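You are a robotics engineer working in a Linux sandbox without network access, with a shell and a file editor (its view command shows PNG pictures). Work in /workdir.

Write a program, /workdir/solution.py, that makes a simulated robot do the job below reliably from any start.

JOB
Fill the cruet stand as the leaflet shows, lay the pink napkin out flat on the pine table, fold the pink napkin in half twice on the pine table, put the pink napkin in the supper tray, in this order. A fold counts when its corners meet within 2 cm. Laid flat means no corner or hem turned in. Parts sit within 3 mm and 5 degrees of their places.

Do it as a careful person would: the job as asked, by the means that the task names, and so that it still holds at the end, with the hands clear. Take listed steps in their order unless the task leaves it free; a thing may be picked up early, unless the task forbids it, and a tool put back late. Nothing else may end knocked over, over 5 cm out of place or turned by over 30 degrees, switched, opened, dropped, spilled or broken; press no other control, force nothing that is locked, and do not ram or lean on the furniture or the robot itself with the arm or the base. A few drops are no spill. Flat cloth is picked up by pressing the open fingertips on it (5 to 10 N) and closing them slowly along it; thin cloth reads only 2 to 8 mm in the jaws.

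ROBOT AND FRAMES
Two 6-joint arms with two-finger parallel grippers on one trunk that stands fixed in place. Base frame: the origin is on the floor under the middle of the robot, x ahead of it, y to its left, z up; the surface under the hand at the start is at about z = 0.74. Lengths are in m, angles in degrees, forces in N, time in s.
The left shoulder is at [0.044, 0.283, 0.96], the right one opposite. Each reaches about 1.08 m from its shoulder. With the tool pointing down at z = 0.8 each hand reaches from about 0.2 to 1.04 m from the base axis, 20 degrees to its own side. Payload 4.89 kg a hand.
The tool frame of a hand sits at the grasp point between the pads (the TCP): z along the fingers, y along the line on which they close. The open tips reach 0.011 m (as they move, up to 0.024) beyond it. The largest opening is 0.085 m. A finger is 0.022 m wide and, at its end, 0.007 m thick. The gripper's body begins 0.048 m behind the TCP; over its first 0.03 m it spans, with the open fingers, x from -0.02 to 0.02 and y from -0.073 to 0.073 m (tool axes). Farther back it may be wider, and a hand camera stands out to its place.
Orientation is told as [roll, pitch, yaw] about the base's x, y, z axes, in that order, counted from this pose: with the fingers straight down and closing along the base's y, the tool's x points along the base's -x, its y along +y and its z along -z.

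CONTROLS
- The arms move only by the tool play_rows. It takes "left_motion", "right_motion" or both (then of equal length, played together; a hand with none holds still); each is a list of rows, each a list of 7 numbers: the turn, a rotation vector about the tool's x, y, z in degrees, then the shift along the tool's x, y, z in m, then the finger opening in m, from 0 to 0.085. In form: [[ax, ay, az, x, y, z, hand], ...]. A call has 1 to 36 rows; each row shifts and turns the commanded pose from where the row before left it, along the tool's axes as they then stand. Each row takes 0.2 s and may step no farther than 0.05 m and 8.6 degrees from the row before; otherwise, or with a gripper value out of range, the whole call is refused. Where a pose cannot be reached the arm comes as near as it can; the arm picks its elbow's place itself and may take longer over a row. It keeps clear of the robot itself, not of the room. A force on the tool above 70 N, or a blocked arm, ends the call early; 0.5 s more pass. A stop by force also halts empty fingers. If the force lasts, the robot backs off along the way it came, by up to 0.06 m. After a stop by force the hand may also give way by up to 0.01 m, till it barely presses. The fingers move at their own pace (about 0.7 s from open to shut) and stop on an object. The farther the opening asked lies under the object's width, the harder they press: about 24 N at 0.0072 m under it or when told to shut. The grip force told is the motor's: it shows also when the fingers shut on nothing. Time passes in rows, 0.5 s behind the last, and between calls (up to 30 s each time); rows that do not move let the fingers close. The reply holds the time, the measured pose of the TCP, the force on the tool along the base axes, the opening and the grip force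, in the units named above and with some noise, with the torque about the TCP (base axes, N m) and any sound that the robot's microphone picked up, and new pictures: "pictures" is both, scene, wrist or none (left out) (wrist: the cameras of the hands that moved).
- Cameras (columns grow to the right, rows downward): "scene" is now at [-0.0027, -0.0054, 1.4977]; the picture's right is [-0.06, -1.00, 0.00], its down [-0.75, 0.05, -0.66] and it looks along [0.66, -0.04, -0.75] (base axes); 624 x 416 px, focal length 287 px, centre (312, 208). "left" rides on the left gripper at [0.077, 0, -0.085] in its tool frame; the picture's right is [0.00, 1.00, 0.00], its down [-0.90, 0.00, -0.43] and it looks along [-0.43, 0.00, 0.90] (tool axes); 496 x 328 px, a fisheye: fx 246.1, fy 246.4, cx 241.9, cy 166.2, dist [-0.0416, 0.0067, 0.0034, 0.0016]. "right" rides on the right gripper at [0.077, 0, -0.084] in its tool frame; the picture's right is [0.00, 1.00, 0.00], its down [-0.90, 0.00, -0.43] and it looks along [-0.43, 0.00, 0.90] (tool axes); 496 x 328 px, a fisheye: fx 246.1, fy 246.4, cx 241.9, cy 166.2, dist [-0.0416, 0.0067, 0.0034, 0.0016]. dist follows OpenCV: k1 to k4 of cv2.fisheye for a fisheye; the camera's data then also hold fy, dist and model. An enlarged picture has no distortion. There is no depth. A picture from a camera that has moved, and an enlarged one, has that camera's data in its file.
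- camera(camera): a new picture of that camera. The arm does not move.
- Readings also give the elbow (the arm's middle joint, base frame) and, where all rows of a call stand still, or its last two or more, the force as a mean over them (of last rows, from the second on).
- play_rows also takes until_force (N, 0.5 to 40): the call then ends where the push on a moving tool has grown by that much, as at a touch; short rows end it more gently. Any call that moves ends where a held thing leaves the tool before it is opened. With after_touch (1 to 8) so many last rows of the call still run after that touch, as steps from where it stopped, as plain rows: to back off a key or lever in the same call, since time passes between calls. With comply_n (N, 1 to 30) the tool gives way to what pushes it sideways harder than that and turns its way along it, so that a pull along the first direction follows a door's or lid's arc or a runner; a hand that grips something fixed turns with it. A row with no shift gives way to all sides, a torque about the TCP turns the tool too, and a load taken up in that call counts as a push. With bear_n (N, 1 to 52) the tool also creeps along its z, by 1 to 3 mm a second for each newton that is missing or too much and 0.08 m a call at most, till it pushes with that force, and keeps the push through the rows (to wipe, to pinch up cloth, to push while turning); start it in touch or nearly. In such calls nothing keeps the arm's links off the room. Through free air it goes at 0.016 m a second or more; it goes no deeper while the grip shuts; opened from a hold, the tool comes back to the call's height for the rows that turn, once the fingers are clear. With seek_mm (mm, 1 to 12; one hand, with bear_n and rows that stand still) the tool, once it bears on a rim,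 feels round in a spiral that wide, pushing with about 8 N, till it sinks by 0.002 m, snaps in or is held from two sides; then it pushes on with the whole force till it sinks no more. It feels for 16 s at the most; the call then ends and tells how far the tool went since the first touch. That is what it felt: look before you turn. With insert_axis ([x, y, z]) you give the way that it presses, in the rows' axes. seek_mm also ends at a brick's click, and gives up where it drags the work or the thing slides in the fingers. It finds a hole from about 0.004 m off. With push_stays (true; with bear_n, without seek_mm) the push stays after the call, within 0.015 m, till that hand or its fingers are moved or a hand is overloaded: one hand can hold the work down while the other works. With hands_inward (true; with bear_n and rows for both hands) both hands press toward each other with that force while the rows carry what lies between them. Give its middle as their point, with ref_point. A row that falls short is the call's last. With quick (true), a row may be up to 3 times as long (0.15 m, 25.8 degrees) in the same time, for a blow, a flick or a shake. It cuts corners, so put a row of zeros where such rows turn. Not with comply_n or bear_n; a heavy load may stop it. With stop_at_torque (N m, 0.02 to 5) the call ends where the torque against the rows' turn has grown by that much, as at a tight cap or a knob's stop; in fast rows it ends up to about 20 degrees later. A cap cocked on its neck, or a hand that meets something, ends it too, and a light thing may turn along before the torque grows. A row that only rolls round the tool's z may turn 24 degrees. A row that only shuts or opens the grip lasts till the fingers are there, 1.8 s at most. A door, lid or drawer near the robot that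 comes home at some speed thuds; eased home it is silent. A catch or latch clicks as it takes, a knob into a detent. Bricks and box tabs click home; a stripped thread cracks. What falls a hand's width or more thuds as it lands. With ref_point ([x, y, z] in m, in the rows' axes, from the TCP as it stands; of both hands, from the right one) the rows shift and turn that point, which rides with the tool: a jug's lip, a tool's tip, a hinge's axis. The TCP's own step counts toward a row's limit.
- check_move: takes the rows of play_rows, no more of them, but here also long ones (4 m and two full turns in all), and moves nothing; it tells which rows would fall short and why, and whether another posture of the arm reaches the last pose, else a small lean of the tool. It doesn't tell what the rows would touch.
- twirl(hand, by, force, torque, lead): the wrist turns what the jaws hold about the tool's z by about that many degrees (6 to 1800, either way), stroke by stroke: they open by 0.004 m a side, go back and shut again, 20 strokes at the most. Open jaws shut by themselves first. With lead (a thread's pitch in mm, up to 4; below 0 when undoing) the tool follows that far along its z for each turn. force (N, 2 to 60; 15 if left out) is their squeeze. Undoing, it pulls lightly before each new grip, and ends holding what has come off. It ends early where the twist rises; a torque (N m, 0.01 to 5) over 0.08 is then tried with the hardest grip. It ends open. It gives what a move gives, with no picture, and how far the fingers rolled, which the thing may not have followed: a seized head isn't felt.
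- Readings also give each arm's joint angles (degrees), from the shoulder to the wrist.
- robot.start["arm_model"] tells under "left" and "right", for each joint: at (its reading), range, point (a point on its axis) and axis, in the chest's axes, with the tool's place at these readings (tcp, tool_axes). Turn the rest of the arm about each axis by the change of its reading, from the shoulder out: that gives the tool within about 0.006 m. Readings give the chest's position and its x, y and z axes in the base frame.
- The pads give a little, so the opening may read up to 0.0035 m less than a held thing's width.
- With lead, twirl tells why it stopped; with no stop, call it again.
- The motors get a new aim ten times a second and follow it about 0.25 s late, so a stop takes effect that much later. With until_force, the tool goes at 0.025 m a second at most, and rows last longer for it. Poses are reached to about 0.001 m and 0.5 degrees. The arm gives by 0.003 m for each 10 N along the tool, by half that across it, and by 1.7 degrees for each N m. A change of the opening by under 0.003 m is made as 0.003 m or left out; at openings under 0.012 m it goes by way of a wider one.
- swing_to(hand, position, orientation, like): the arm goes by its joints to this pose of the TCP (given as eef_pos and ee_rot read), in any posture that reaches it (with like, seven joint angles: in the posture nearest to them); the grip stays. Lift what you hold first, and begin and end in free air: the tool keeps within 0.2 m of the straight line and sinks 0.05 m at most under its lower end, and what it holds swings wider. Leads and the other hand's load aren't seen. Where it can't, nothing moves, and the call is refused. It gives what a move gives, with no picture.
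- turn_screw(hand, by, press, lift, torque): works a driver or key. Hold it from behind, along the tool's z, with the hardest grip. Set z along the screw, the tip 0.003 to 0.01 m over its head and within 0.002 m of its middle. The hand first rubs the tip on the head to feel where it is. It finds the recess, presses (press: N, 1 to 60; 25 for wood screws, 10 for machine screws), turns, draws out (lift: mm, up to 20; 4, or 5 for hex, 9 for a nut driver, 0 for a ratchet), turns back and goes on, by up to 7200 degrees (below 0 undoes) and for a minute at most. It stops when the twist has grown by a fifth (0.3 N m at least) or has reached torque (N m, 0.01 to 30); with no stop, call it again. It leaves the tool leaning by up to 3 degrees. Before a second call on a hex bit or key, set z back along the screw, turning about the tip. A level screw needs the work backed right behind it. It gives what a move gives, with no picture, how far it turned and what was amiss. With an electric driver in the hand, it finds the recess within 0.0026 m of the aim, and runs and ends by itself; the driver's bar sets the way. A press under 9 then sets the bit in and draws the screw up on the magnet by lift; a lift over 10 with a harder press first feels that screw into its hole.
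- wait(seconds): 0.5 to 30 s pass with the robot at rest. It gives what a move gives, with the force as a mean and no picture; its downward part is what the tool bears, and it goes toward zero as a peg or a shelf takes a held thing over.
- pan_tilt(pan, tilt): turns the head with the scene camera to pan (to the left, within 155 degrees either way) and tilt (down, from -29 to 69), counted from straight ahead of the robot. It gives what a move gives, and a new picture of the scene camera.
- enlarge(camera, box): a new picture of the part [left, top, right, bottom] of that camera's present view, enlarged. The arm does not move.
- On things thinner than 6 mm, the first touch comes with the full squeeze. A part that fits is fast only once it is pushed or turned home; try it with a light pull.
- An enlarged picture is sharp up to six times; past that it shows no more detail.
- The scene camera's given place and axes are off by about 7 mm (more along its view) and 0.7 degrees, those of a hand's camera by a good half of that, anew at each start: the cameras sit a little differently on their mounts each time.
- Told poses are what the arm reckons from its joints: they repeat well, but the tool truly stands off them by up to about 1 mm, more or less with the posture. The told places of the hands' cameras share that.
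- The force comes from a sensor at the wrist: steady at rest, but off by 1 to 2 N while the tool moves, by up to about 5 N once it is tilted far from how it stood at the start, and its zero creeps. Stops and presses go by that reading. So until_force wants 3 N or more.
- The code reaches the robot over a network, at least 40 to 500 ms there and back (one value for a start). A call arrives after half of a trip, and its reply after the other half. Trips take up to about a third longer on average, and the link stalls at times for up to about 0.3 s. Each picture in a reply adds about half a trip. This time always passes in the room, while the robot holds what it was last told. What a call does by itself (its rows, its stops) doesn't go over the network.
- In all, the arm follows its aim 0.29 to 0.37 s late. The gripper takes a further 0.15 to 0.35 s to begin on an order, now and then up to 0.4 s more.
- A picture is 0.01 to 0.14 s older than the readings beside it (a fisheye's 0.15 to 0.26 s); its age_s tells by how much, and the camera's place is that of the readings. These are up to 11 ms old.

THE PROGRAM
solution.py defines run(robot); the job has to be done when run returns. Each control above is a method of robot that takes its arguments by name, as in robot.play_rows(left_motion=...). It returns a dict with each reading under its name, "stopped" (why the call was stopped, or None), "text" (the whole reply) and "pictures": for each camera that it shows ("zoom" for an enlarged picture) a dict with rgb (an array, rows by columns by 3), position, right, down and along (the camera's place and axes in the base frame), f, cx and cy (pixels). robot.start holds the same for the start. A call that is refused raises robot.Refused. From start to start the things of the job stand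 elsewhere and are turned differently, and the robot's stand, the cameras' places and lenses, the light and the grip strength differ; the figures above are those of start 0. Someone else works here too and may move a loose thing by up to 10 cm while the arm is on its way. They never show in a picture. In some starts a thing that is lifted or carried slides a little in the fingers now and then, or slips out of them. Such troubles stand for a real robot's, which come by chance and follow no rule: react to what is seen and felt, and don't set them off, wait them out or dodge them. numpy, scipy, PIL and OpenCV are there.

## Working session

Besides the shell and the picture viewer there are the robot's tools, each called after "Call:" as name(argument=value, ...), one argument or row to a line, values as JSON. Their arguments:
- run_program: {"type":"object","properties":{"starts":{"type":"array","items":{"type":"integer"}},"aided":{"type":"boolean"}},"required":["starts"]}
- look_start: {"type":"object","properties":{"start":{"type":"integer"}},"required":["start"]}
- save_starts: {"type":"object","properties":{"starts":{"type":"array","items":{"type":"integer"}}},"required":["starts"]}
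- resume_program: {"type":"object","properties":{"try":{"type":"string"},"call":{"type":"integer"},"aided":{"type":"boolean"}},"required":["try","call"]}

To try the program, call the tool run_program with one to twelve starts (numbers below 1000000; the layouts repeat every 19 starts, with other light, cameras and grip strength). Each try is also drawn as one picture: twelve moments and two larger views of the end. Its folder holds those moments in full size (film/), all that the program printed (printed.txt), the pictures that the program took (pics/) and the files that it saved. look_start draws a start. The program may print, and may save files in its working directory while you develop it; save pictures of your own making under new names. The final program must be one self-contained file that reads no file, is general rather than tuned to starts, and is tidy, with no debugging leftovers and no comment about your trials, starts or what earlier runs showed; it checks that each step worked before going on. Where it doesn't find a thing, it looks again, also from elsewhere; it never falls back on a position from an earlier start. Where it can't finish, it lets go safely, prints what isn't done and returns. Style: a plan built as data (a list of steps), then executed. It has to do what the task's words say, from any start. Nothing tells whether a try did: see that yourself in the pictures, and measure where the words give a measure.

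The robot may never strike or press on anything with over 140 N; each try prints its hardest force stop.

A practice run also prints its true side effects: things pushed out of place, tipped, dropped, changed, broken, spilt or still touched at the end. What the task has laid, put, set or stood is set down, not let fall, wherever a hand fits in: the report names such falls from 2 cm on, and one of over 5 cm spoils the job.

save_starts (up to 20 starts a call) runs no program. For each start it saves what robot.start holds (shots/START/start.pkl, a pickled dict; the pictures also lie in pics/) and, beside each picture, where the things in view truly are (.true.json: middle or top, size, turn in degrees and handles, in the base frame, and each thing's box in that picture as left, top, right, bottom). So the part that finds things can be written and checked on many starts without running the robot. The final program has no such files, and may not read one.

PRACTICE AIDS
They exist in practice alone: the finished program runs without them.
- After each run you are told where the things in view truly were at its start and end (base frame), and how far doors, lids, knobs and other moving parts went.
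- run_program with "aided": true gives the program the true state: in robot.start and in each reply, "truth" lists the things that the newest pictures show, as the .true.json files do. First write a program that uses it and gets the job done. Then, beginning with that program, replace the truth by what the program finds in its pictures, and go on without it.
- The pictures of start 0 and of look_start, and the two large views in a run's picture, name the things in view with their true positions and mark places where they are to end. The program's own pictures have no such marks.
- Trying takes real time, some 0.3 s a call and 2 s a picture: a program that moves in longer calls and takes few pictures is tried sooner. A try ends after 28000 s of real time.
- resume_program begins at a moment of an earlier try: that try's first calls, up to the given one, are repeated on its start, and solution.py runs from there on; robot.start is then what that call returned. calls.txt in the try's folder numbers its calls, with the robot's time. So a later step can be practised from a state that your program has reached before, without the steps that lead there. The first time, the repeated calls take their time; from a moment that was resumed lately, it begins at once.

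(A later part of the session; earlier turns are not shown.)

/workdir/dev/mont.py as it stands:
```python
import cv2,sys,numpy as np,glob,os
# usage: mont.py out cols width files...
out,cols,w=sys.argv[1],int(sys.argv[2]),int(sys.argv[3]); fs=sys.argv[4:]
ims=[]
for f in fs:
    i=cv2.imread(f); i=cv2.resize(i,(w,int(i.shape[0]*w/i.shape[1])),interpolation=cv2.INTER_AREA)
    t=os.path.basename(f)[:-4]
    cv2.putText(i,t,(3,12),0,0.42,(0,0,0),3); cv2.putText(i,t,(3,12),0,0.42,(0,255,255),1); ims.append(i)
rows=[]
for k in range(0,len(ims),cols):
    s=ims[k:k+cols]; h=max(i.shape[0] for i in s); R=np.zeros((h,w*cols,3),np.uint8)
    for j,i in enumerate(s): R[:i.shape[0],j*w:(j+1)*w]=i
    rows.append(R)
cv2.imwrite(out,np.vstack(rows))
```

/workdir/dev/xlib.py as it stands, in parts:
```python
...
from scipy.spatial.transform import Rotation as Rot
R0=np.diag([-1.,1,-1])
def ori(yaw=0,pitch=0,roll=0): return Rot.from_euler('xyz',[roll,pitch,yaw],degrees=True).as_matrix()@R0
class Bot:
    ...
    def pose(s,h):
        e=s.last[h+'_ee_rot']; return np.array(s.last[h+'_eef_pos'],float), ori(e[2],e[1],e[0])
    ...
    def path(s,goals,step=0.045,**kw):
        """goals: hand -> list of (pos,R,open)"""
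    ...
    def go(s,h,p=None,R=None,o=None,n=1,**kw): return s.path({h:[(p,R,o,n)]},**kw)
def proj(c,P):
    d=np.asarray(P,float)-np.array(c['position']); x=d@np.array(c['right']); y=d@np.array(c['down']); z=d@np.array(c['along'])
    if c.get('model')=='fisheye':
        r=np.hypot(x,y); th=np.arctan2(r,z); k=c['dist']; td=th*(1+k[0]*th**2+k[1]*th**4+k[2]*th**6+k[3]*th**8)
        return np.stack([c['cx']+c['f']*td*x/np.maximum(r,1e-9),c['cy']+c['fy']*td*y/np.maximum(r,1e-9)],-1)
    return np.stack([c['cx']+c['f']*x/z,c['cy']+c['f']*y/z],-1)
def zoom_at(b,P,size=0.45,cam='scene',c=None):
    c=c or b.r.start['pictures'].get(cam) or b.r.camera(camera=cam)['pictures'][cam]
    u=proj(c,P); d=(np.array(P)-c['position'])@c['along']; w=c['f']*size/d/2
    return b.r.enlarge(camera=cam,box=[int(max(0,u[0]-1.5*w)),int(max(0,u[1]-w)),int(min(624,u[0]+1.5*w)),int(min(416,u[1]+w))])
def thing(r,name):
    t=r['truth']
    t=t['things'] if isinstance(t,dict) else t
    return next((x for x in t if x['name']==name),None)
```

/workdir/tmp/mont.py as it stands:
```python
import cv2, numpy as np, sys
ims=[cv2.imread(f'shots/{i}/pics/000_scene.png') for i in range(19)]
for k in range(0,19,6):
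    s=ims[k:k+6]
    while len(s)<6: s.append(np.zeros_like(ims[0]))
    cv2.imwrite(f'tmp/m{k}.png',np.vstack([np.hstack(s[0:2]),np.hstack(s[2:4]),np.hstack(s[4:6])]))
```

View /workdir/tmp/b.png

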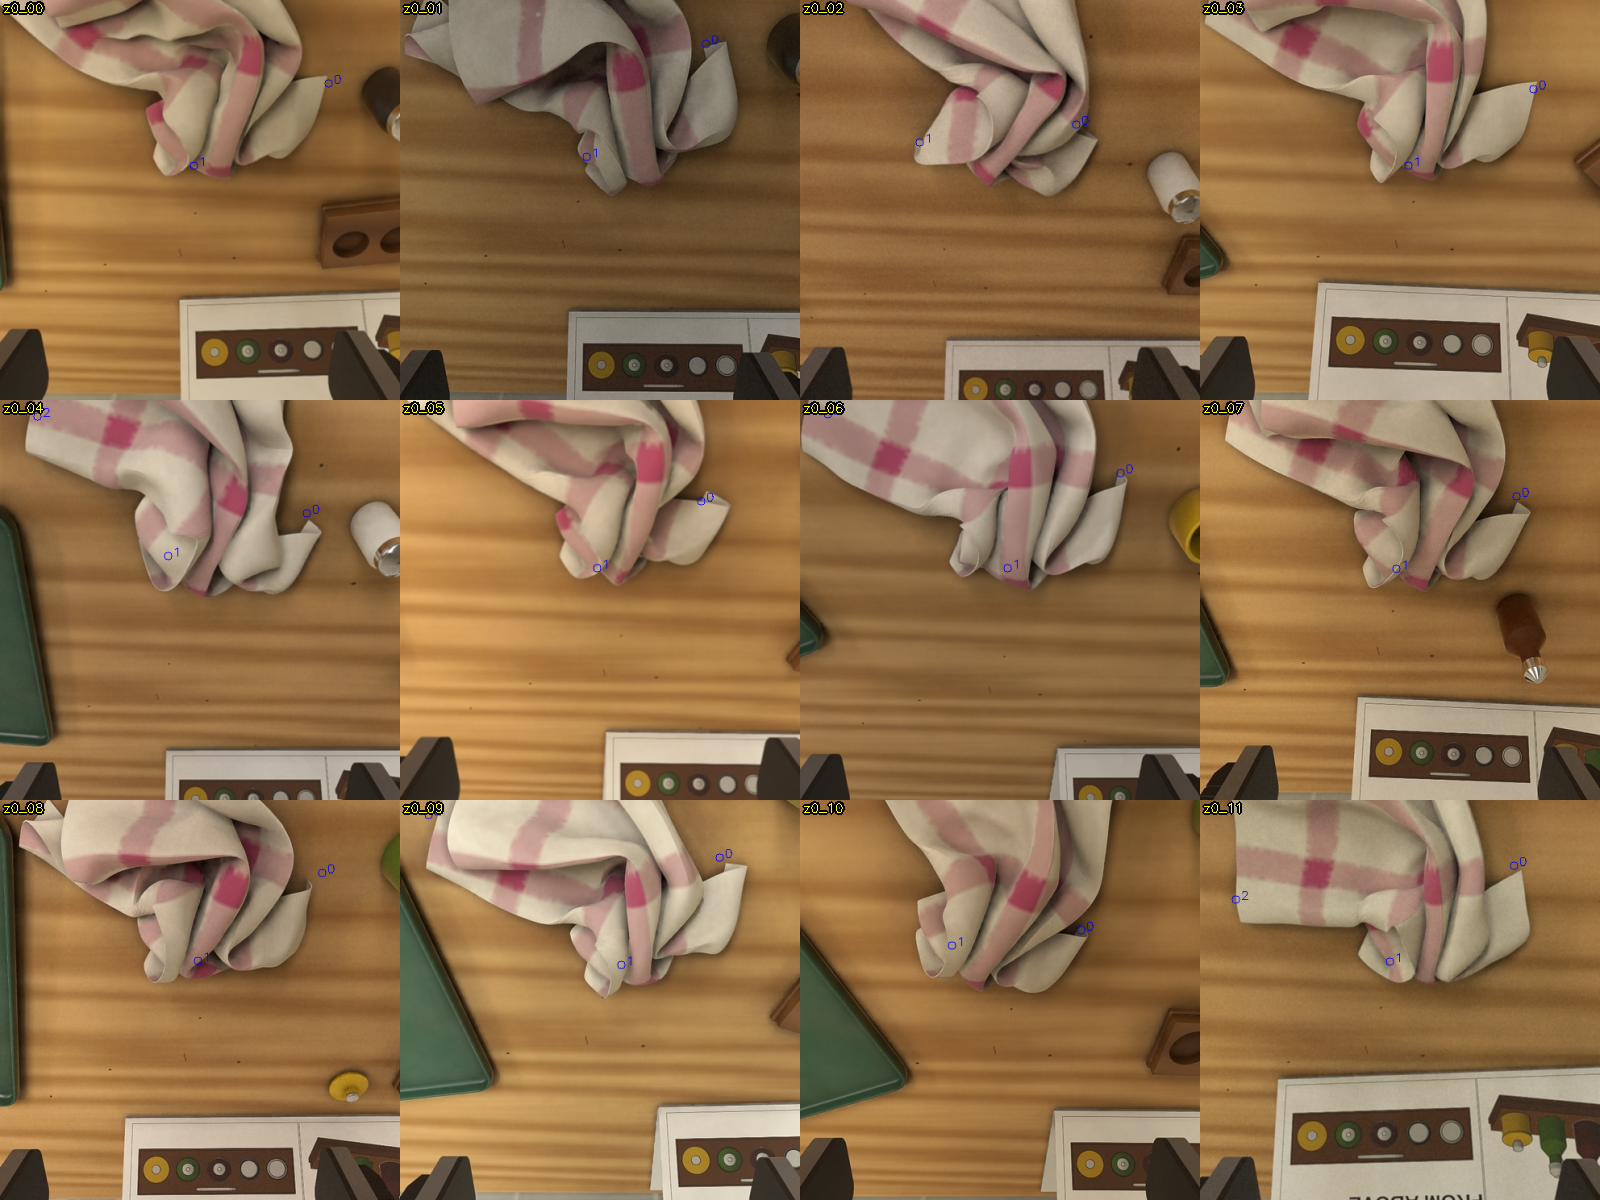

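View /workdir/tmp/a.png

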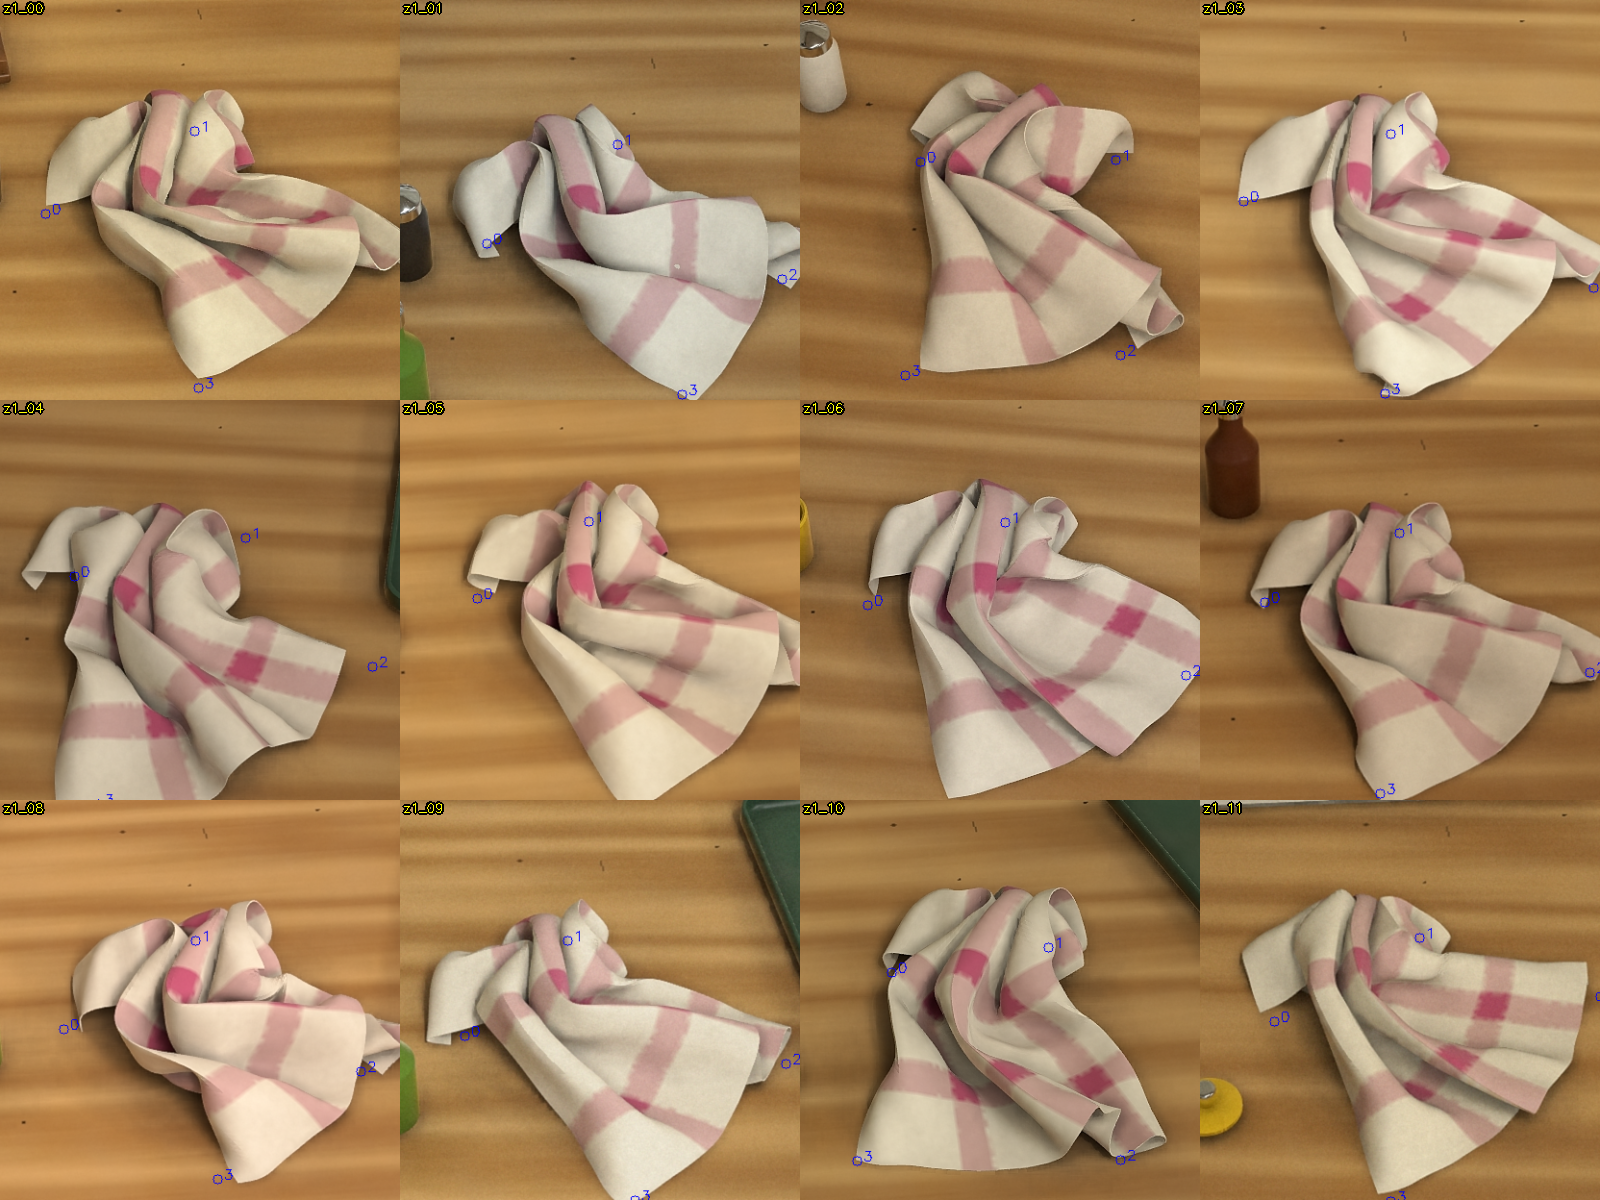

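```bash
cd /workdir; python3 - <<'E'
s=open('dev/xlib.py').read()
s=s.replace("R0=np.diag","_log=open('log.txt','w') if __name__!='xlib' else None\ndef print(*a):\n    _log.write(' '.join(str(x) for x in a)+'\\n'); _log.flush()\nR0=np.diag",1)
s+='''
def unit(v): v=np.asarray(v,float); return v/np.linalg.norm(v)
def wrap90(a): return (a+90)%180-90
def ang(d): return np.degrees(np.arctan2(d[1],d[0]))
def napkin(b,P,size=0.42):
    r=zoom_at(b,P,size); n=thing(r,'pink napkin'); print('NAPKIN',n); return n
def pinch(b,spec,w=0.04,force=7,rows=3,pictures=None):
    """spec: hand -> (xy, R)"""
    b.path({h:[(np.r_[p,0.86],R,w),(np.r_[p,0.772],None,None)] for h,(p,R) in spec.items()},tag='over')
    b.path({h:[(None,None,None,4),(None,None,0,rows),(None,None,0,2)] for h in spec},bear_n=force,tag='pinch',pictures=pictures)
'''
open('dev/xlib.py','w').write(s)
E
cat > dev/e3.py <<'E'
def run(robot):
    b=Bot(robot)
    n=thing(robot.start,'pink napkin'); tb=thing(robot.start,'pine table'); edge=tb['top'][0]-0.34
    m=np.array(n['centre']); C=np.array(n['own_corners'])[:,:2]
    mode='A' if round(m[0],3) in (0.682,0.576,0.75) else 'B'; print(mode)
    d=unit(m[:2]-C[3]); p=C[3]+0.022*d
    b.go('right',[m[0]-0.05,m[1]-0.35,0.95],ori(0))
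    pinch(b,{'left':(p,ori(wrap90(ang(d))))})
    q=C[2]+0.24*unit(unit(C[3]-C[2])+[0,0.7])
    b.path({'left':[(np.r_[p,0.80],None,None,2),(np.r_[q,0.80],ori(-45),None,6)]},tag='drag')
    n=napkin(b,m); m2=np.array(n['centre']); C=np.array(n['own_corners'])[:,:2]
    d=unit(m2[:2]-C[2]); p2=C[2]+0.015*d
    pinch(b,{'right':(p2,ori(wrap90(ang(d))))})
    napkin(b,m)
    y=m[1]; W=0.128
    def both(x,z,n=1,o=None,w=W): return {'left':([x,y+w,z],ori(-45),o,n),'right':([x,y-w,z],ori(45),o,n)}
    def seq(*s,**k): return b.path({h:[x[h] for x in s] for h in('left','right')},**k)
    seq(both(edge+0.15,0.9,6,w=0.11),both(edge+0.15,1.08,8),tag='lift')
    napkin(b,[edge+0.15,y,0.95],0.4)
    if mode=='A':
        seq(both(edge+0.38,1.06,8),both(edge+0.34,0.99,4),both(edge+0.12,0.80,12),both(edge+0.06,0.772,4),tag='lay')
    else:
        seq(both(edge-0.06,1.06,8),both(edge-0.06,0.85,8),both(edge+0.0,0.80,4),both(edge+0.26,0.79,10),both(edge+0.29,0.772,3),tag='lay')
    napkin(b,[edge+0.17,y,0.75],0.4)
    b.path({h:[(None,None,0.04,2),(b.pose(h)[0]+[0,0,0.1],None,None,3),([edge+0.1,y+s*0.35,1.0],ori(0),None)] for h,s in(('left',1),('right',-1))})
    napkin(b,[edge+0.17,y,0.75],0.4)
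E
cat dev/xlib.py dev/e3.py > solution.py
```

```text
(no output)
```

Call:
run_program(
  starts=[14,17,18,3,12,2],
  aided=true,
)

```text
start 14: the program ran to its end; ended at 34 s after 14 calls; force stops 0; side effects: none; picture: runs/005_start14/film.png
truly, at the start (base frame, m): cruet stand middle [0.832, 0.41, 0.779], turned -97.0 degrees; salt pot middle [0.576, 0.492, 0.773], turned 70.0 degrees; pepper pot middle [0.611, 0.146, 0.773], turned 166.0 degrees; vinegar bottle middle [0.679, 0.576, 0.789], turned -28.0 degrees; oil bottle middle [0.641, 0.448, 0.789], turned -58.0 degrees; mustard pot middle [0.675, 0.352, 0.761], turned -14.0 degrees; mustard lid middle [0.679, 0.232, 0.753], turned 19.0 degrees; pink napkin middle [0.682, -0.047, 0.756], its own corners [[0.701, 0.04, 0.741], [0.745, -0.08, 0.741], [0.645, -0.164, 0.741], [0.554, -0.008, 0.741]], 28% lying open; pine table top [0.8, 0.03, 0.74], turned -90.0 degrees; supper tray top [0.741, -0.358, 0.744], turned -108.0 degrees; supper tray middle [0.741, -0.358, 0.749], turned -108.0 degrees; cruet leaflet middle [1.014, 0.192, 0.873], turned -86.0 degrees
truly, at the end (base frame, m): cruet stand middle [0.832, 0.41, 0.779], turned -97.0 degrees; salt pot middle [0.576, 0.492, 0.773], turned 70.0 degrees; pepper pot middle [0.611, 0.146, 0.773], turned 166.0 degrees; vinegar bottle middle [0.679, 0.576, 0.789], turned -28.0 degrees; oil bottle middle [0.641, 0.448, 0.789], turned -58.0 degrees; mustard pot middle [0.675, 0.352, 0.761], turned -14.0 degrees; mustard lid middle [0.679, 0.232, 0.753], turned 19.0 degrees; pink napkin middle [0.653, -0.031, 0.744], its own corners [[0.771, 0.14, 0.741], [0.811, -0.166, 0.741], [0.511, -0.194, 0.743], [0.497, 0.108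, 0.742]], 85% lying open; pine table top [0.8, 0.03, 0.74], turned -90.0 degrees; supper tray top [0.741, -0.358, 0.744], turned -108.0 degrees; supper tray middle [0.741, -0.358, 0.749], turned -108.0 degrees

start 17: the program ran to its end; ended at 30 s after 14 calls; force stops 0; side effects: none; picture: runs/005_start17/film.png
truly, at the start (base frame, m): cruet stand middle [0.754, 0.204, 0.779], turned 78.0 degrees; salt pot middle [0.53, 0.459, 0.773], turned -42.0 degrees; pepper pot middle [0.639, 0.284, 0.773], turned -81.0 degrees; vinegar bottle middle [0.536, 0.204, 0.789], turned -84.0 degrees; oil bottle middle [0.534, 0.377, 0.789], turned -144.0 degrees; mustard pot middle [0.45, 0.233, 0.761], turned -104.0 degrees; mustard lid middle [0.788, 0.406, 0.753], turned 5.0 degrees; pink napkin middle [0.576, -0.026, 0.759], its own corners [[0.611, 0.08, 0.741], [0.649, -0.048, 0.741], [0.505, -0.126, 0.741], [0.445, 0.018, 0.741]], 30% lying open; pine table top [0.75, 0.03, 0.74], turned -90.0 degrees; supper tray top [0.664, -0.344, 0.744], turned -89.0 degrees; supper tray middle [0.664, -0.344, 0.749], turned -89.0 degrees; cruet leaflet middle [0.98, 0.266, 0.873], turned -94.0 degrees
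truly, at the end (base frame, m): cruet stand middle [0.754, 0.204, 0.779], turned 78.0 degrees; salt pot middle [0.53, 0.459, 0.773], turned -42.0 degrees; pepper pot middle [0.639, 0.284, 0.773], turned -81.0 degrees; vinegar bottle middle [0.536, 0.204, 0.789], turned -84.0 degrees; oil bottle middle [0.534, 0.377, 0.789], turned -144.0 degrees; mustard pot middle [0.45, 0.233, 0.761], turned -104.0 degrees; mustard lid middle [0.788, 0.406, 0.753], turned 5.0 degrees; pink napkin middle [0.744, -0.109, 0.752], its own corners [[0.809, 0.093, 0.741], [0.806, -0.198, 0.743], [0.616, -0.207, 0.741], [0.659, -0.147, 0.741]], 41% lying open; pine table top [0.75, 0.03, 0.74], turned -90.0 degrees; supper tray top [0.664, -0.344, 0.744], turned -89.0 degrees; supper tray middle [0.664, -0.344, 0.749], turned -89.0 degrees

start 18: the program ran to its end; ended at 34 s after 14 calls; force stops 0; side effects: none; picture: runs/005_start18/film.png
truly, at the start (base frame, m): cruet stand middle [0.808, 0.457, 0.779], turned 102.0 degrees; salt pot middle [0.701, 0.538, 0.773], turned -94.0 degrees; pepper pot middle [0.917, 0.312, 0.773], turned 61.0 degrees; vinegar bottle middle [0.749, 0.208, 0.789], turned 133.0 degrees; oil bottle middle [0.544, 0.444, 0.789], turned 173.0 degrees; mustard pot middle [0.62, 0.491, 0.761], turned 141.0 degrees; mustard lid middle [0.659, 0.393, 0.753], turned 117.0 degrees; pink napkin middle [0.75, -0.007, 0.758], its own corners [[0.78, 0.066, 0.741], [0.82, -0.047, 0.741], [0.669, -0.109, 0.741], [0.615, 0.026, 0.742]], 29% lying open; pine table top [0.85, 0.03, 0.74], turned -90.0 degrees; supper tray top [0.854, -0.25, 0.744], turned -67.0 degrees
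truly, at the end (base frame, m): cruet stand middle [0.808, 0.457, 0.779], turned 102.0 degrees; salt pot middle [0.701, 0.538, 0.773], turned -94.0 degrees; pepper pot middle [0.917, 0.312, 0.773], turned 61.0 degrees; vinegar bottle middle [0.749, 0.208, 0.789], turned 133.0 degrees; oil bottle middle [0.544, 0.444, 0.789], turned 173.0 degrees; mustard pot middle [0.62, 0.491, 0.761], turned 141.0 degrees; mustard lid middle [0.659, 0.393, 0.753], turned 117.0 degrees; pink napkin middle [0.866, 0.028, 0.759], its own corners [[0.84, 0.163, 0.741], [0.911, -0.089, 0.741], [0.816, -0.1, 0.741], [0.816, 0.152, 0.741]], 25% lying open; pine table top [0.85, 0.03, 0.74], turned -90.0 degrees; supper tray top [0.854, -0.25, 0.744], turned -67.0 degrees; cruet leaflet middle [1.087, 0.199, 0.873], turned -86.0 degrees; supper tray middle [0.854, -0.25, 0.749], turned -67.0 degrees

start 3: the program ran to its end; ended at 43 s after 14 calls; force stops 0; side effects: none; picture: runs/005_start3/film.png
truly, at the start (base frame, m): cruet stand middle [0.678, 0.243, 0.779], turned -39.0 degrees; salt pot middle [0.854, 0.368, 0.773], turned -83.0 degrees; pepper pot middle [0.689, 0.415, 0.773], turned 114.0 degrees; vinegar bottle middle [0.779, 0.458, 0.789], turned 138.0 degrees; oil bottle middle [0.543, 0.388, 0.789], turned -88.0 degrees; mustard pot middle [0.509, 0.248, 0.761], turned -17.0 degrees; mustard lid middle [0.605, 0.483, 0.753], turned 15.0 degrees; pink napkin middle [0.675, -0.011, 0.758], its own corners [[0.689, 0.09, 0.741], [0.753, -0.003, 0.741], [0.625, -0.128, 0.741], [0.542, -0.003, 0.741]], 27% lying open; pine table top [0.8, 0.03, 0.74], turned -90.0 degrees; supper tray top [0.765, -0.349, 0.744], turned -72.0 degrees;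 supper tray middle [0.765, -0.349, 0.749], turned -72.0 degrees
truly, at the end (base frame, m): cruet stand middle [0.678, 0.243, 0.779], turned -39.0 degrees; salt pot middle [0.854, 0.368, 0.773], turned -83.0 degrees; pepper pot middle [0.689, 0.415, 0.773], turned 114.0 degrees; vinegar bottle middle [0.779, 0.458, 0.789], turned 138.0 degrees; oil bottle middle [0.543, 0.388, 0.789], turned -88.0 degrees; mustard pot middle [0.509, 0.248, 0.761], turned -17.0 degrees; mustard lid middle [0.605, 0.483, 0.753], turned 15.0 degrees; pink napkin middle [0.632, 0.095, 0.748], its own corners [[0.55, 0.162, 0.749], [0.661, 0.034, 0.741], [0.514, 0.12, 0.741], [0.737, 0.148, 0.75]], 34% lying open; pine table top [0.8, 0.03, 0.74], turned -90.0 degrees; supper tray top [0.765, -0.349, 0.744], turned -72.0 degrees; supper tray middle [0.765, -0.349, 0.749], turned -72.0 degrees

start 12: the program ran to its end; ended at 33 s after 14 calls; force stops 0; side effects: supper napkin on the floor; picture: runs/005_start12/film.png
truly, at the start (base frame, m): cruet stand middle [0.866, 0.33, 0.779], turned -87.0 degrees; salt pot middle [0.518, 0.385, 0.773], turned 47.0 degrees; pepper pot middle [0.494, 0.29, 0.773], turned 113.0 degrees; vinegar bottle middle [0.644, 0.221, 0.789], turned 23.0 degrees; oil bottle middle [0.587, 0.585, 0.789], turned 160.0 degrees; mustard pot middle [0.767, 0.505, 0.761], turned 52.0 degrees; mustard lid middle [0.724, 0.338, 0.753], turned 99.0 degrees; pink napkin middle [0.632, 0.04, 0.757], its own corners [[0.674, 0.115, 0.741], [0.702, 0.001, 0.741], [0.546, -0.039, 0.741], [0.516, 0.092, 0.743]], 26% lying open; pine table top [0.8, 0.08, 0.74], turned -90.0 degrees; supper tray top [0.64, -0.259, 0.744], turned -90.0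 degrees; supper tray middle [0.64, -0.259, 0.749], turned -90.0 degrees; cruet leaflet middle [1.036, 0.263, 0.873], turned -93.0 degrees
truly, at the end (base frame, m): cruet stand middle [0.866, 0.33, 0.779], turned -87.0 degrees; salt pot middle [0.518, 0.385, 0.773], turned 47.0 degrees; pepper pot middle [0.494, 0.29, 0.773], turned 113.0 degrees; vinegar bottle middle [0.644, 0.221, 0.789], turned 23.0 degrees; oil bottle middle [0.587, 0.585, 0.789], turned 160.0 degrees; mustard pot middle [0.767, 0.505, 0.761], turned 52.0 degrees; mustard lid middle [0.724, 0.338, 0.753], turned 99.0 degrees; pink napkin middle [0.343, -0.138, 0.007], its own corners [[0.157, -0.22, 0.024], [0.386, -0.306, 0.001], [0.493, -0.103, 0.009], [0.263, -0.018, 0.001]], 60% lying open; pine table top [0.8, 0.08, 0.74], turned -90.0 degrees; supper tray top [0.64, -0.259, 0.744], turned -90.0 degrees; supper tray middle [0.64, -0.259, 0.749], turned -90.0 degrees

start 2: the program ran to its end; ended at 31 s after 14 calls; force stops 0; side effects: supper napkin on the floor; picture: runs/005_start2/film.png
truly, at the start (base frame, m): cruet stand middle [0.713, 0.416, 0.779], turned 89.0 degrees; salt pot middle [0.601, 0.253, 0.773], turned -48.0 degrees; pepper pot middle [0.54, 0.557, 0.773], turned -32.0 degrees; vinegar bottle middle [0.464, 0.532, 0.789], turned -45.0 degrees; oil bottle middle [0.411, 0.429, 0.789], turned -55.0 degrees; mustard pot middle [0.421, 0.288, 0.761], turned 2.0 degrees; mustard lid middle [0.605, 0.428, 0.753], turned -136.0 degrees; pink napkin middle [0.521, 0.106, 0.76], its own corners [[0.561, 0.167, 0.741], [0.575, 0.04, 0.743], [0.431, 0.024, 0.741], [0.403, 0.149, 0.741]], 25% lying open; pine table top [0.7, 0.08, 0.74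], turned -90.0 degrees; supper tray top [0.681, -0.297, 0.744], turned -73.0 degrees; supper tray middle [0.681, -0.297, 0.749], turned -73.0 degrees
truly, at the end (base frame, m): cruet stand middle [0.713, 0.416, 0.779], turned 89.0 degrees; salt pot middle [0.601, 0.253, 0.773], turned -48.0 degrees; pepper pot middle [0.54, 0.557, 0.773], turned -32.0 degrees; vinegar bottle middle [0.464, 0.532, 0.789], turned -45.0 degrees; oil bottle middle [0.411, 0.429, 0.789], turned -55.0 degrees; mustard pot middle [0.421, 0.288, 0.761], turned 2.0 degrees; mustard lid middle [0.605, 0.428, 0.753], turned -136.0 degrees; pink napkin middle [0.273, -0.05, 0.025], its own corners [[0.248, 0.08, 0.001], [0.361, -0.062, 0.001], [0.326, -0.182, 0.001], [0.333, -0.129, 0.005]], 22% lying open; pine table top [0.7, 0.08, 0.74], turned -90.0 degrees; supper tray top [0.681, -0.297, 0.744], turned -73.0 degrees; supper tray middle [0.681, -0.297, 0.749], turned -73.0 degrees
```

```bash
cd /workdir; ls runs/005_start14; python3 dev/mont.py tmp/a.png 5 390 $(for s in 14 17 18 3 12 2; do ls runs/005_start$s/pics/*zoom.png; done); cut -c1-230 runs/005_start14/log.txt
```

```text
calls.txt
film
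film.png
log.txt
pics
printed.txt
solution.py
A
[2s sim 2.2]  L [0.7107, 0.3767, 1.0315] [0.0, 0.0, 0.0] F[-0.1, -0.1, 0.1] w0.0851 g0.2 R [0.6316, -0.3973, 0.9496] [0.2, 0.0, 0.0] F[-0.3, -0.4, 0.0] w0.0851 g0.2 
[4s sim 5.4] over L [0.5747, -0.0148, 0.7723] [0.1, 0.1, -16.7] F[-0.3, -0.1, 0.0] w0.0405 g0.0 R [0.6317, -0.3968, 0.9497] [0.1, 0.0, 0.0] F[-0.3, -0.3, 0.0] w0.0851 g0.1 
[13s sim 9.3] pinch L [0.5766, -0.0147, 0.7695] [0.2, -0.3, -16.6] F[1.3, 1.1, 6.8] w0.0016 g37.3 R [0.6317, -0.3967, 0.9496] [0.1, 0.0, 0.0] F[-0.3, -0.5, 0.2] w0.0851 g0.0 
[19s sim 11.8] drag L [0.5704, 0.0644, 0.7962] [-0.2, 0.1, -45.1] F[-0.5, -0.2, 0.0] w0.0016 g36.5 R [0.6318, -0.3967, 0.9495] [0.1, 0.0, 0.0] F[-0.3, 0.2, 0.0] w0.0851 g0.0 
NAPKIN {'name': 'pink napkin', 'centre': [0.668, -0.03, 0.758], 'corners': [[0.564, -0.112, 0.741], [0.634, -0.177, 0.741], [0.762, 0.026, 0.741], [0.56, 0.089, 0.768]], 'top_z': 0.793, 'own_corners': [[0.702, 0.04, 0.741], [0.744
[28s sim 15.5] over L [0.5703, 0.0646, 0.7963] [-0.1, 0.1, -45.1] F[-0.6, -0.3, 0.1] w0.0016 g37.3 R [0.6378, -0.1626, 0.7722] [-0.2, 0.1, 77.1] F[-0.1, 0.4, 0.4] w0.0407 g0.0 
[36s sim 18.9] pinch L [0.5703, 0.0645, 0.7963] [-0.1, 0.1, -45.1] F[-0.4, -0.5, 0.1] w0.0016 g37.1 R [0.6381, -0.1628, 0.7677] [-0.3, 0.0, 77.1] F[0.1, 0.1, 5.2] w0.0021 g9.7 
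NAPKIN {'name': 'pink napkin', 'centre': [0.67, -0.031, 0.757], 'corners': [[0.577, -0.103, 0.741], [0.634, -0.182, 0.742], [0.762, 0.027, 0.741], [0.557, 0.087, 0.766]], 'top_z': 0.793, 'own_corners': [[0.702, 0.04, 0.741], [0.74
[54s sim 23.0] lift L [0.6115, 0.0819, 1.0794] [-0.2, 0.1, -45.1] F[-0.1, -0.3, 0.0] w0.0016 g36.8 R [0.6105, -0.1754, 1.078] [0.3, 0.3, 44.8] F[-0.1, 0.6, 0.1] w0.0021 g9.6 
NAPKIN {'name': 'pink napkin', 'centre': [0.627, -0.031, 0.934], 'corners': [[0.587, 0.102, 0.806], [0.597, -0.189, 1.052], [0.665, -0.163, 0.799], [0.645, 0.082, 0.796]], 'top_z': 1.068, 'own_corners': [[0.587, 0.102, 0.806], [0.
[86s sim 29.8] lay L [0.5189, 0.0806, 0.773] [-0.1, 0.1, -45.1] F[0.2, -0.4, 0.6] w0.0016 g36.7 R [0.52, -0.1747, 0.7725] [-0.3, -0.2, 45.3] F[-0.4, 0.2, -0.4] w0.0021 g10.4 
NAPKIN {'name': 'pink napkin', 'centre': [0.652, -0.031, 0.745], 'corners': [[0.505, 0.102, 0.742], [0.507, -0.189, 0.747], [0.811, -0.166, 0.741], [0.771, 0.14, 0.741]], 'top_z': 0.771, 'own_corners': [[0.771, 0.14, 0.741], [0.81
[97s sim 33.8]  L [0.5591, 0.3031, 1.0] [-0.2, -0.1, 0.1] F[-0.2, -0.1, 0.1] w0.0396 g0.0 R [0.561, -0.3982, 0.9992] [0.2, 0.4, -0.2] F[-0.2, -0.8, -0.3] w0.04 g0.1 
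NAPKIN {'name': 'pink napkin', 'centre': [0.653, -0.031, 0.744], 'corners': [[0.497, 0.108, 0.742], [0.511, -0.194, 0.743], [0.811, -0.166, 0.741], [0.771, 0.14, 0.741]], 'top_z': 0.77, 'own_corners': [[0.771, 0.14, 0.741], [0.811
```

View /workdir/tmp/a.png

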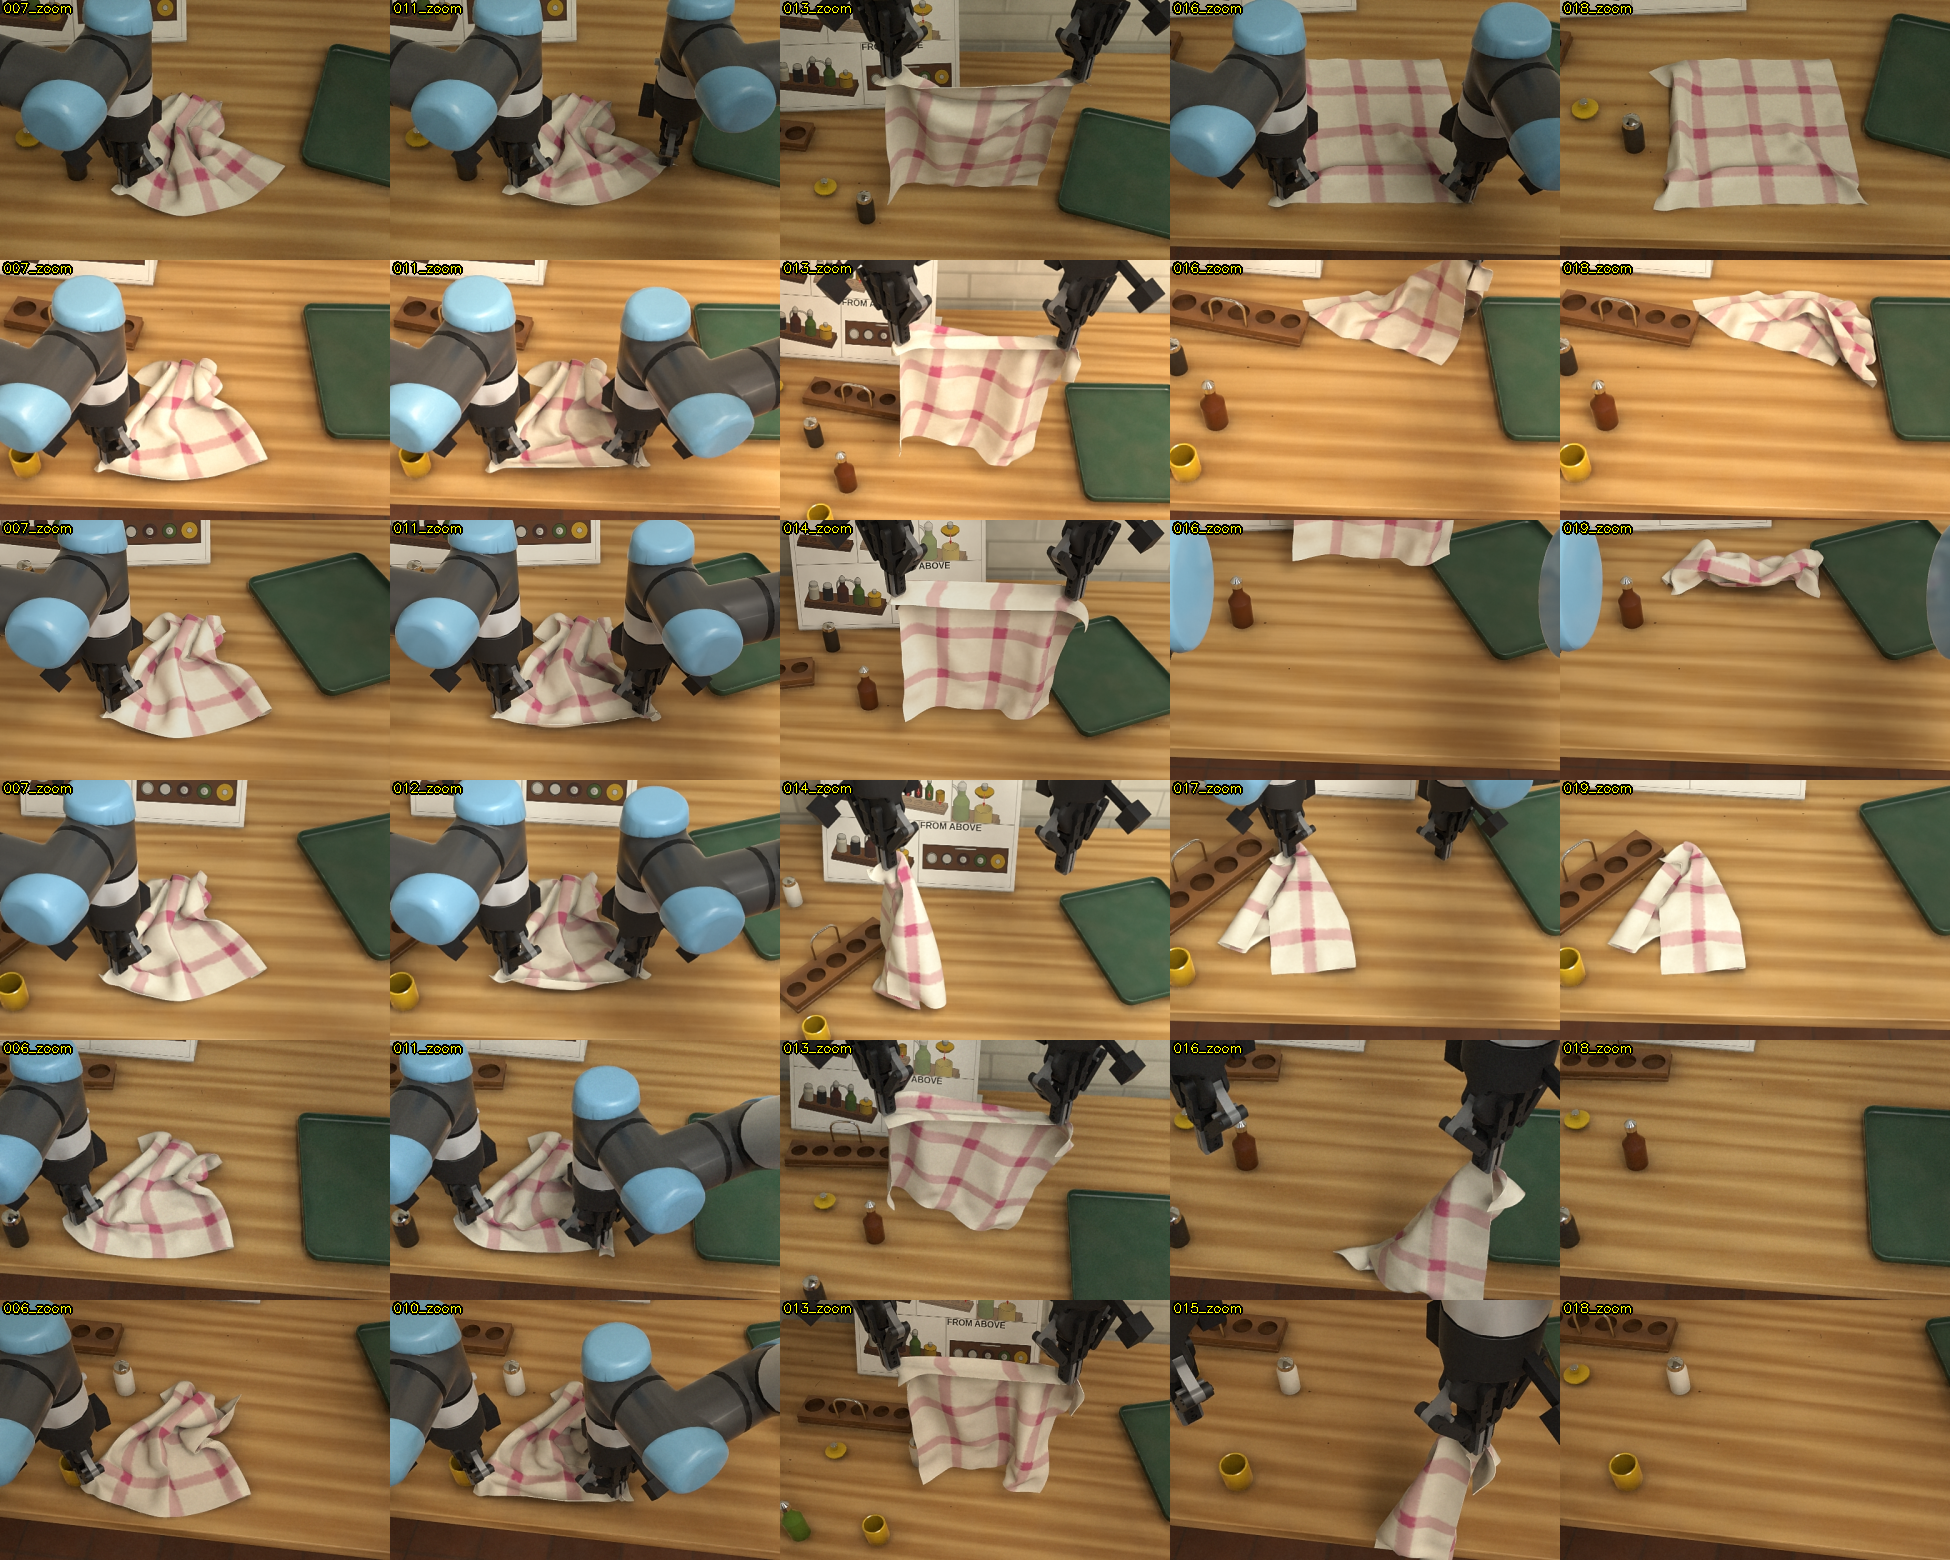

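```bash
cd /workdir; for s in 17 18 3 12 2; do echo == $s; grep -E 'pinch|lift|lay' runs/005_start$s/log.txt | cut -c1-420; done
```

```text
== 17
[15s sim 9.6] pinch L [0.466, 0.0106, 0.7653] [-0.3, -0.4, -18.5] F[0.3, -1.3, 6.7] w0.002 g32.0 R [0.5257, -0.3762, 0.95] [0.0, 0.0, 0.0] F[0.0, 0.5, 0.4] w0.0852 g0.1 
[39s sim 18.8] pinch L [0.449, 0.1082, 0.7975] [0.1, 0.5, -44.9] F[-0.1, -0.5, -0.7] w0.002 g31.3 R [0.4737, -0.0895, 0.7656] [-0.1, 0.0, 48.3] F[0.3, -0.3, 7.4] w0.002 g31.5 
[60s sim 22.5] lift L [0.5592, 0.0889, 1.0819] [-2.0, -1.9, -45.5] F[-0.3, -43.9, -1.0] w0.002 g31.7 R [0.5584, -0.1422, 1.079] [1.9, -2.0, 45.1] F[0.3, 44.2, 0.1] w0.0023 g32.0 
[80s sim 26.2] lay L [0.7046, 0.1225, 0.9493] [2.0, 1.9, -44.5] F[-1.0, 0.4, -0.5] w0.0 g26.0 R [0.7044, -0.1734, 0.9486] [-1.8, 1.9, 44.6] F[0.1, -0.3, 0.2] w0.0016 g32.0 stopped in row 15 (left hand): the held thing left the tool; the commanded pose is now the measured one
== 18
[22s sim 14.0] pinch L [0.6366, 0.0203, 0.7657] [0.1, -0.4, -13.6] F[-0.5, 1.4, 7.8] w0.0053 g3.2 R [0.6988, -0.3574, 0.9501] [-0.1, -0.1, 0.0] F[0.0, -0.5, -0.2] w0.0851 g0.0 
[49s sim 23.4] pinch L [0.6159, 0.1255, 0.7967] [-0.1, 0.3, -44.9] F[-0.4, -0.5, 0.7] w0.002 g21.9 R [0.6446, -0.082, 0.7658] [-0.2, -0.1, 50.8] F[0.1, -1.0, 8.5] w0.0017 g21.6 
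[68s sim 27.3] lift L [0.6597, 0.1173, 1.0806] [-0.5, -0.4, -45.7] F[0.2, -11.6, 0.1] w0.002 g21.4 R [0.6608, -0.1328, 1.0778] [0.9, -0.3, 45.5] F[-0.4, 10.6, -0.8] w0.0017 g22.3 
[81s sim 30.1] lay L [0.8597, 0.1208, 1.0623] [-0.2, -0.6, -44.8] F[0.2, -15.3, 0.2] w0.002 g21.8 R [0.8639, -0.1334, 1.0613] [0.1, -0.4, 45.1] F[-0.7, 14.6, -0.4] w0.0017 g22.3 
== 3
[25s sim 13.9] pinch L [0.5645, -0.0048, 0.765] [-0.1, -0.3, -3.4] F[-1.1, -1.0, 7.1] w0.0026 g6.2 R [0.6249, -0.361, 0.9505] [0.0, 0.0, 0.0] F[-0.4, 1.0, 0.6] w0.0851 g0.0 
[79s sim 27.4] pinch L [0.5429, 0.0981, 0.7968] [0.0, 0.2, -44.8] F[0.5, -0.3, -0.6] w0.0026 g6.7 R [0.5657, -0.0849, 0.7657] [-0.2, -0.4, 52.0] F[0.0, -0.6, 6.6] w0.0026 g6.8 
[99s sim 30.7] lift L [0.6116, 0.114, 1.0519] [0.0, 0.0, -45.3] F[0.1, 0.2, -0.9] w0.0026 g6.0 R [0.6109, -0.1355, 1.0491] [0.1, 0.3, 44.9] F[-0.8, 0.9, -0.6] w0.0006 g0.2 stopped in row 13 (right hand): the held thing left the tool; the commanded pose is now the measured one
[144s sim 38.2] lay L [0.7496, 0.1169, 0.7718] [0.1, 0.0, -44.8] F[-0.2, -0.3, 0.5] w0.0026 g6.6 R [0.7499, -0.1396, 0.7724] [0.1, 0.2, 44.9] F[-0.5, 0.4, 1.0] w0.0006 g0.1 
== 12
[13s sim 8.6] pinch L [0.5362, 0.0825, 0.7653] [-0.2, -0.3, -24.1] F[0.9, -0.7, 6.7] w0.0015 g32.6 R [0.5815, -0.31, 0.9501] [0.0, 0.0, 0.0] F[0.1, 0.3, 0.4] w0.0851 g0.0 
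[58s sim 22.5] pinch L [0.5137, 0.1991, 0.7979] [0.1, 0.4, -44.9] F[0.4, 0.4, -0.1] w0.0015 g32.4 R [0.51, 0.0068, 0.7656] [-0.1, -0.4, 41.3] F[1.0, -0.5, 6.9] w0.0051 g5.7 
[79s sim 26.3] lift L [0.6091, 0.1602, 1.081] [-1.3, -1.1, -45.8] F[-0.1, -24.9, -1.2] w0.0021 g33.0 R [0.6109, -0.0796, 1.0777] [1.0, -0.7, 45.5] F[0.0, 24.9, -0.2] w0.0021 g32.9 
[92s sim 28.9] lay L [0.4132, 0.1744, 1.0603] [1.1, 0.8, -44.4] F[0.4, 0.2, 0.1] w0.0 g26.8 R [0.4123, -0.0944, 1.0612] [-0.8, 1.0, 44.5] F[-0.5, -0.4, 0.0] w0.0021 g33.3 stopped in row 8 (left hand): the held thing left the tool; the commanded pose is now the measured one
== 2
[14s sim 9.2] pinch L [0.4245, 0.1416, 0.7658] [0.1, 0.0, -20.0] F[-0.3, 1.1, 6.0] w0.0012 g44.0 R [0.4716, -0.2439, 0.9502] [0.0, 0.0, 0.0] F[0.0, 0.2, 0.2] w0.0851 g0.1 
[39s sim 19.1] pinch L [0.399, 0.2617, 0.7974] [-0.1, 0.0, -44.9] F[0.4, 0.1, -0.2] w0.0012 g43.6 R [0.4172, 0.0575, 0.7659] [-0.1, -0.1, 46.9] F[0.5, 1.6, 6.6] w0.0021 g43.7 
[56s sim 23.1] lift L [0.5096, 0.2275, 1.0804] [-1.1, -1.2, -45.7] F[-0.6, -22.3, -0.3] w0.0016 g44.0 R [0.5094, -0.0167, 1.0784] [1.1, -0.8, 45.3] F[0.2, 22.7, -0.2] w0.0021 g43.8 
[70s sim 25.9] lay L [0.3124, 0.2395, 1.061] [1.0, 1.0, -44.5] F[0.5, 0.2, -0.3] w0.0 g35.4 R [0.3137, -0.0268, 1.0595] [-1.0, 0.9, 44.7] F[0.4, 0.2, 0.1] w0.0021 g43.7 stopped in row 8 (left hand): the held thing left the tool; the commanded pose is now the measured one
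```

```bash
cd /workdir; cat > dev/e4.py <<'E'
import json
def run(robot):
    b=Bot(robot)
    json.dump(robot.start['truth'],open('truth.json','w'))
    st=thing(robot.start,'cruet stand'); tb=thing(robot.start,'pine table'); edge=tb['top'][0]-0.34
    x=edge+0.2
    for yaw,z,dx in ((0,1.02,0),(70,0.95,0.03),(-70,0.95,-0.03),(0,0.90,0.05)):
        b.path({'left':[([x+dx,0.33,z],ori(yaw,10),None),(None,None,None,2)],'right':[([x+dx,-0.2,z],ori(yaw,10),None),(None,None,None,2)]},pictures='wrist')
    b.path({'left':[([0.4,0.55,1.1],ori(0),None)],'right':[([0.4,-0.5,1.1],ori(0),None)]},pictures='scene')
    zoom_at(b,[edge+0.25,0.3,0.74],0.45)
    zoom_at(b,[edge+0.25,-0.2,0.74],0.45)
    c=np.array(st['centre']); yaw=wrap90(st['yaw']-90)
    for pitch,dz in((25,0.2),(0,0.12)):
        R=ori(yaw,pitch); al=R@[-0.43,0,0.9]; cam=np.r_[c[:2],0.758]-al*(dz+0.06); p=cam-R@[0.077,0,-0.085]
        p[2]=max(p[2],0.89)
        r=b.path({'left':[(np.r_[p[:2],1.0],R,None),(p,R,None),(None,None,None,2)]},pictures='wrist')
        v=r['pictures']['left']
        u=proj(v,np.r_[c[:2],0.758]); robot.enlarge(camera='left',box=[int(u[0]-120),int(max(0,u[1]-60)),int(u[0]+120),int(u[1]+60)])
    for nm in ('salt pot','pepper pot','vinegar bottle','oil bottle','mustard pot','mustard lid'):
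        c=np.array(thing(robot.start,nm)['centre'])
        r=b.path({'left':[(np.r_[c[:2],0.90],ori(0),None),(None,None,None,2)]},pictures='wrist')
        v=r['pictures']['left']; u=proj(v,c); robot.enlarge(camera='left',box=[int(u[0]-45),int(u[1]-45),int(u[0]+45),int(u[1]+45)])
E
cat dev/xlib.py dev/e4.py > solution.py
```

```text
(no output)
```

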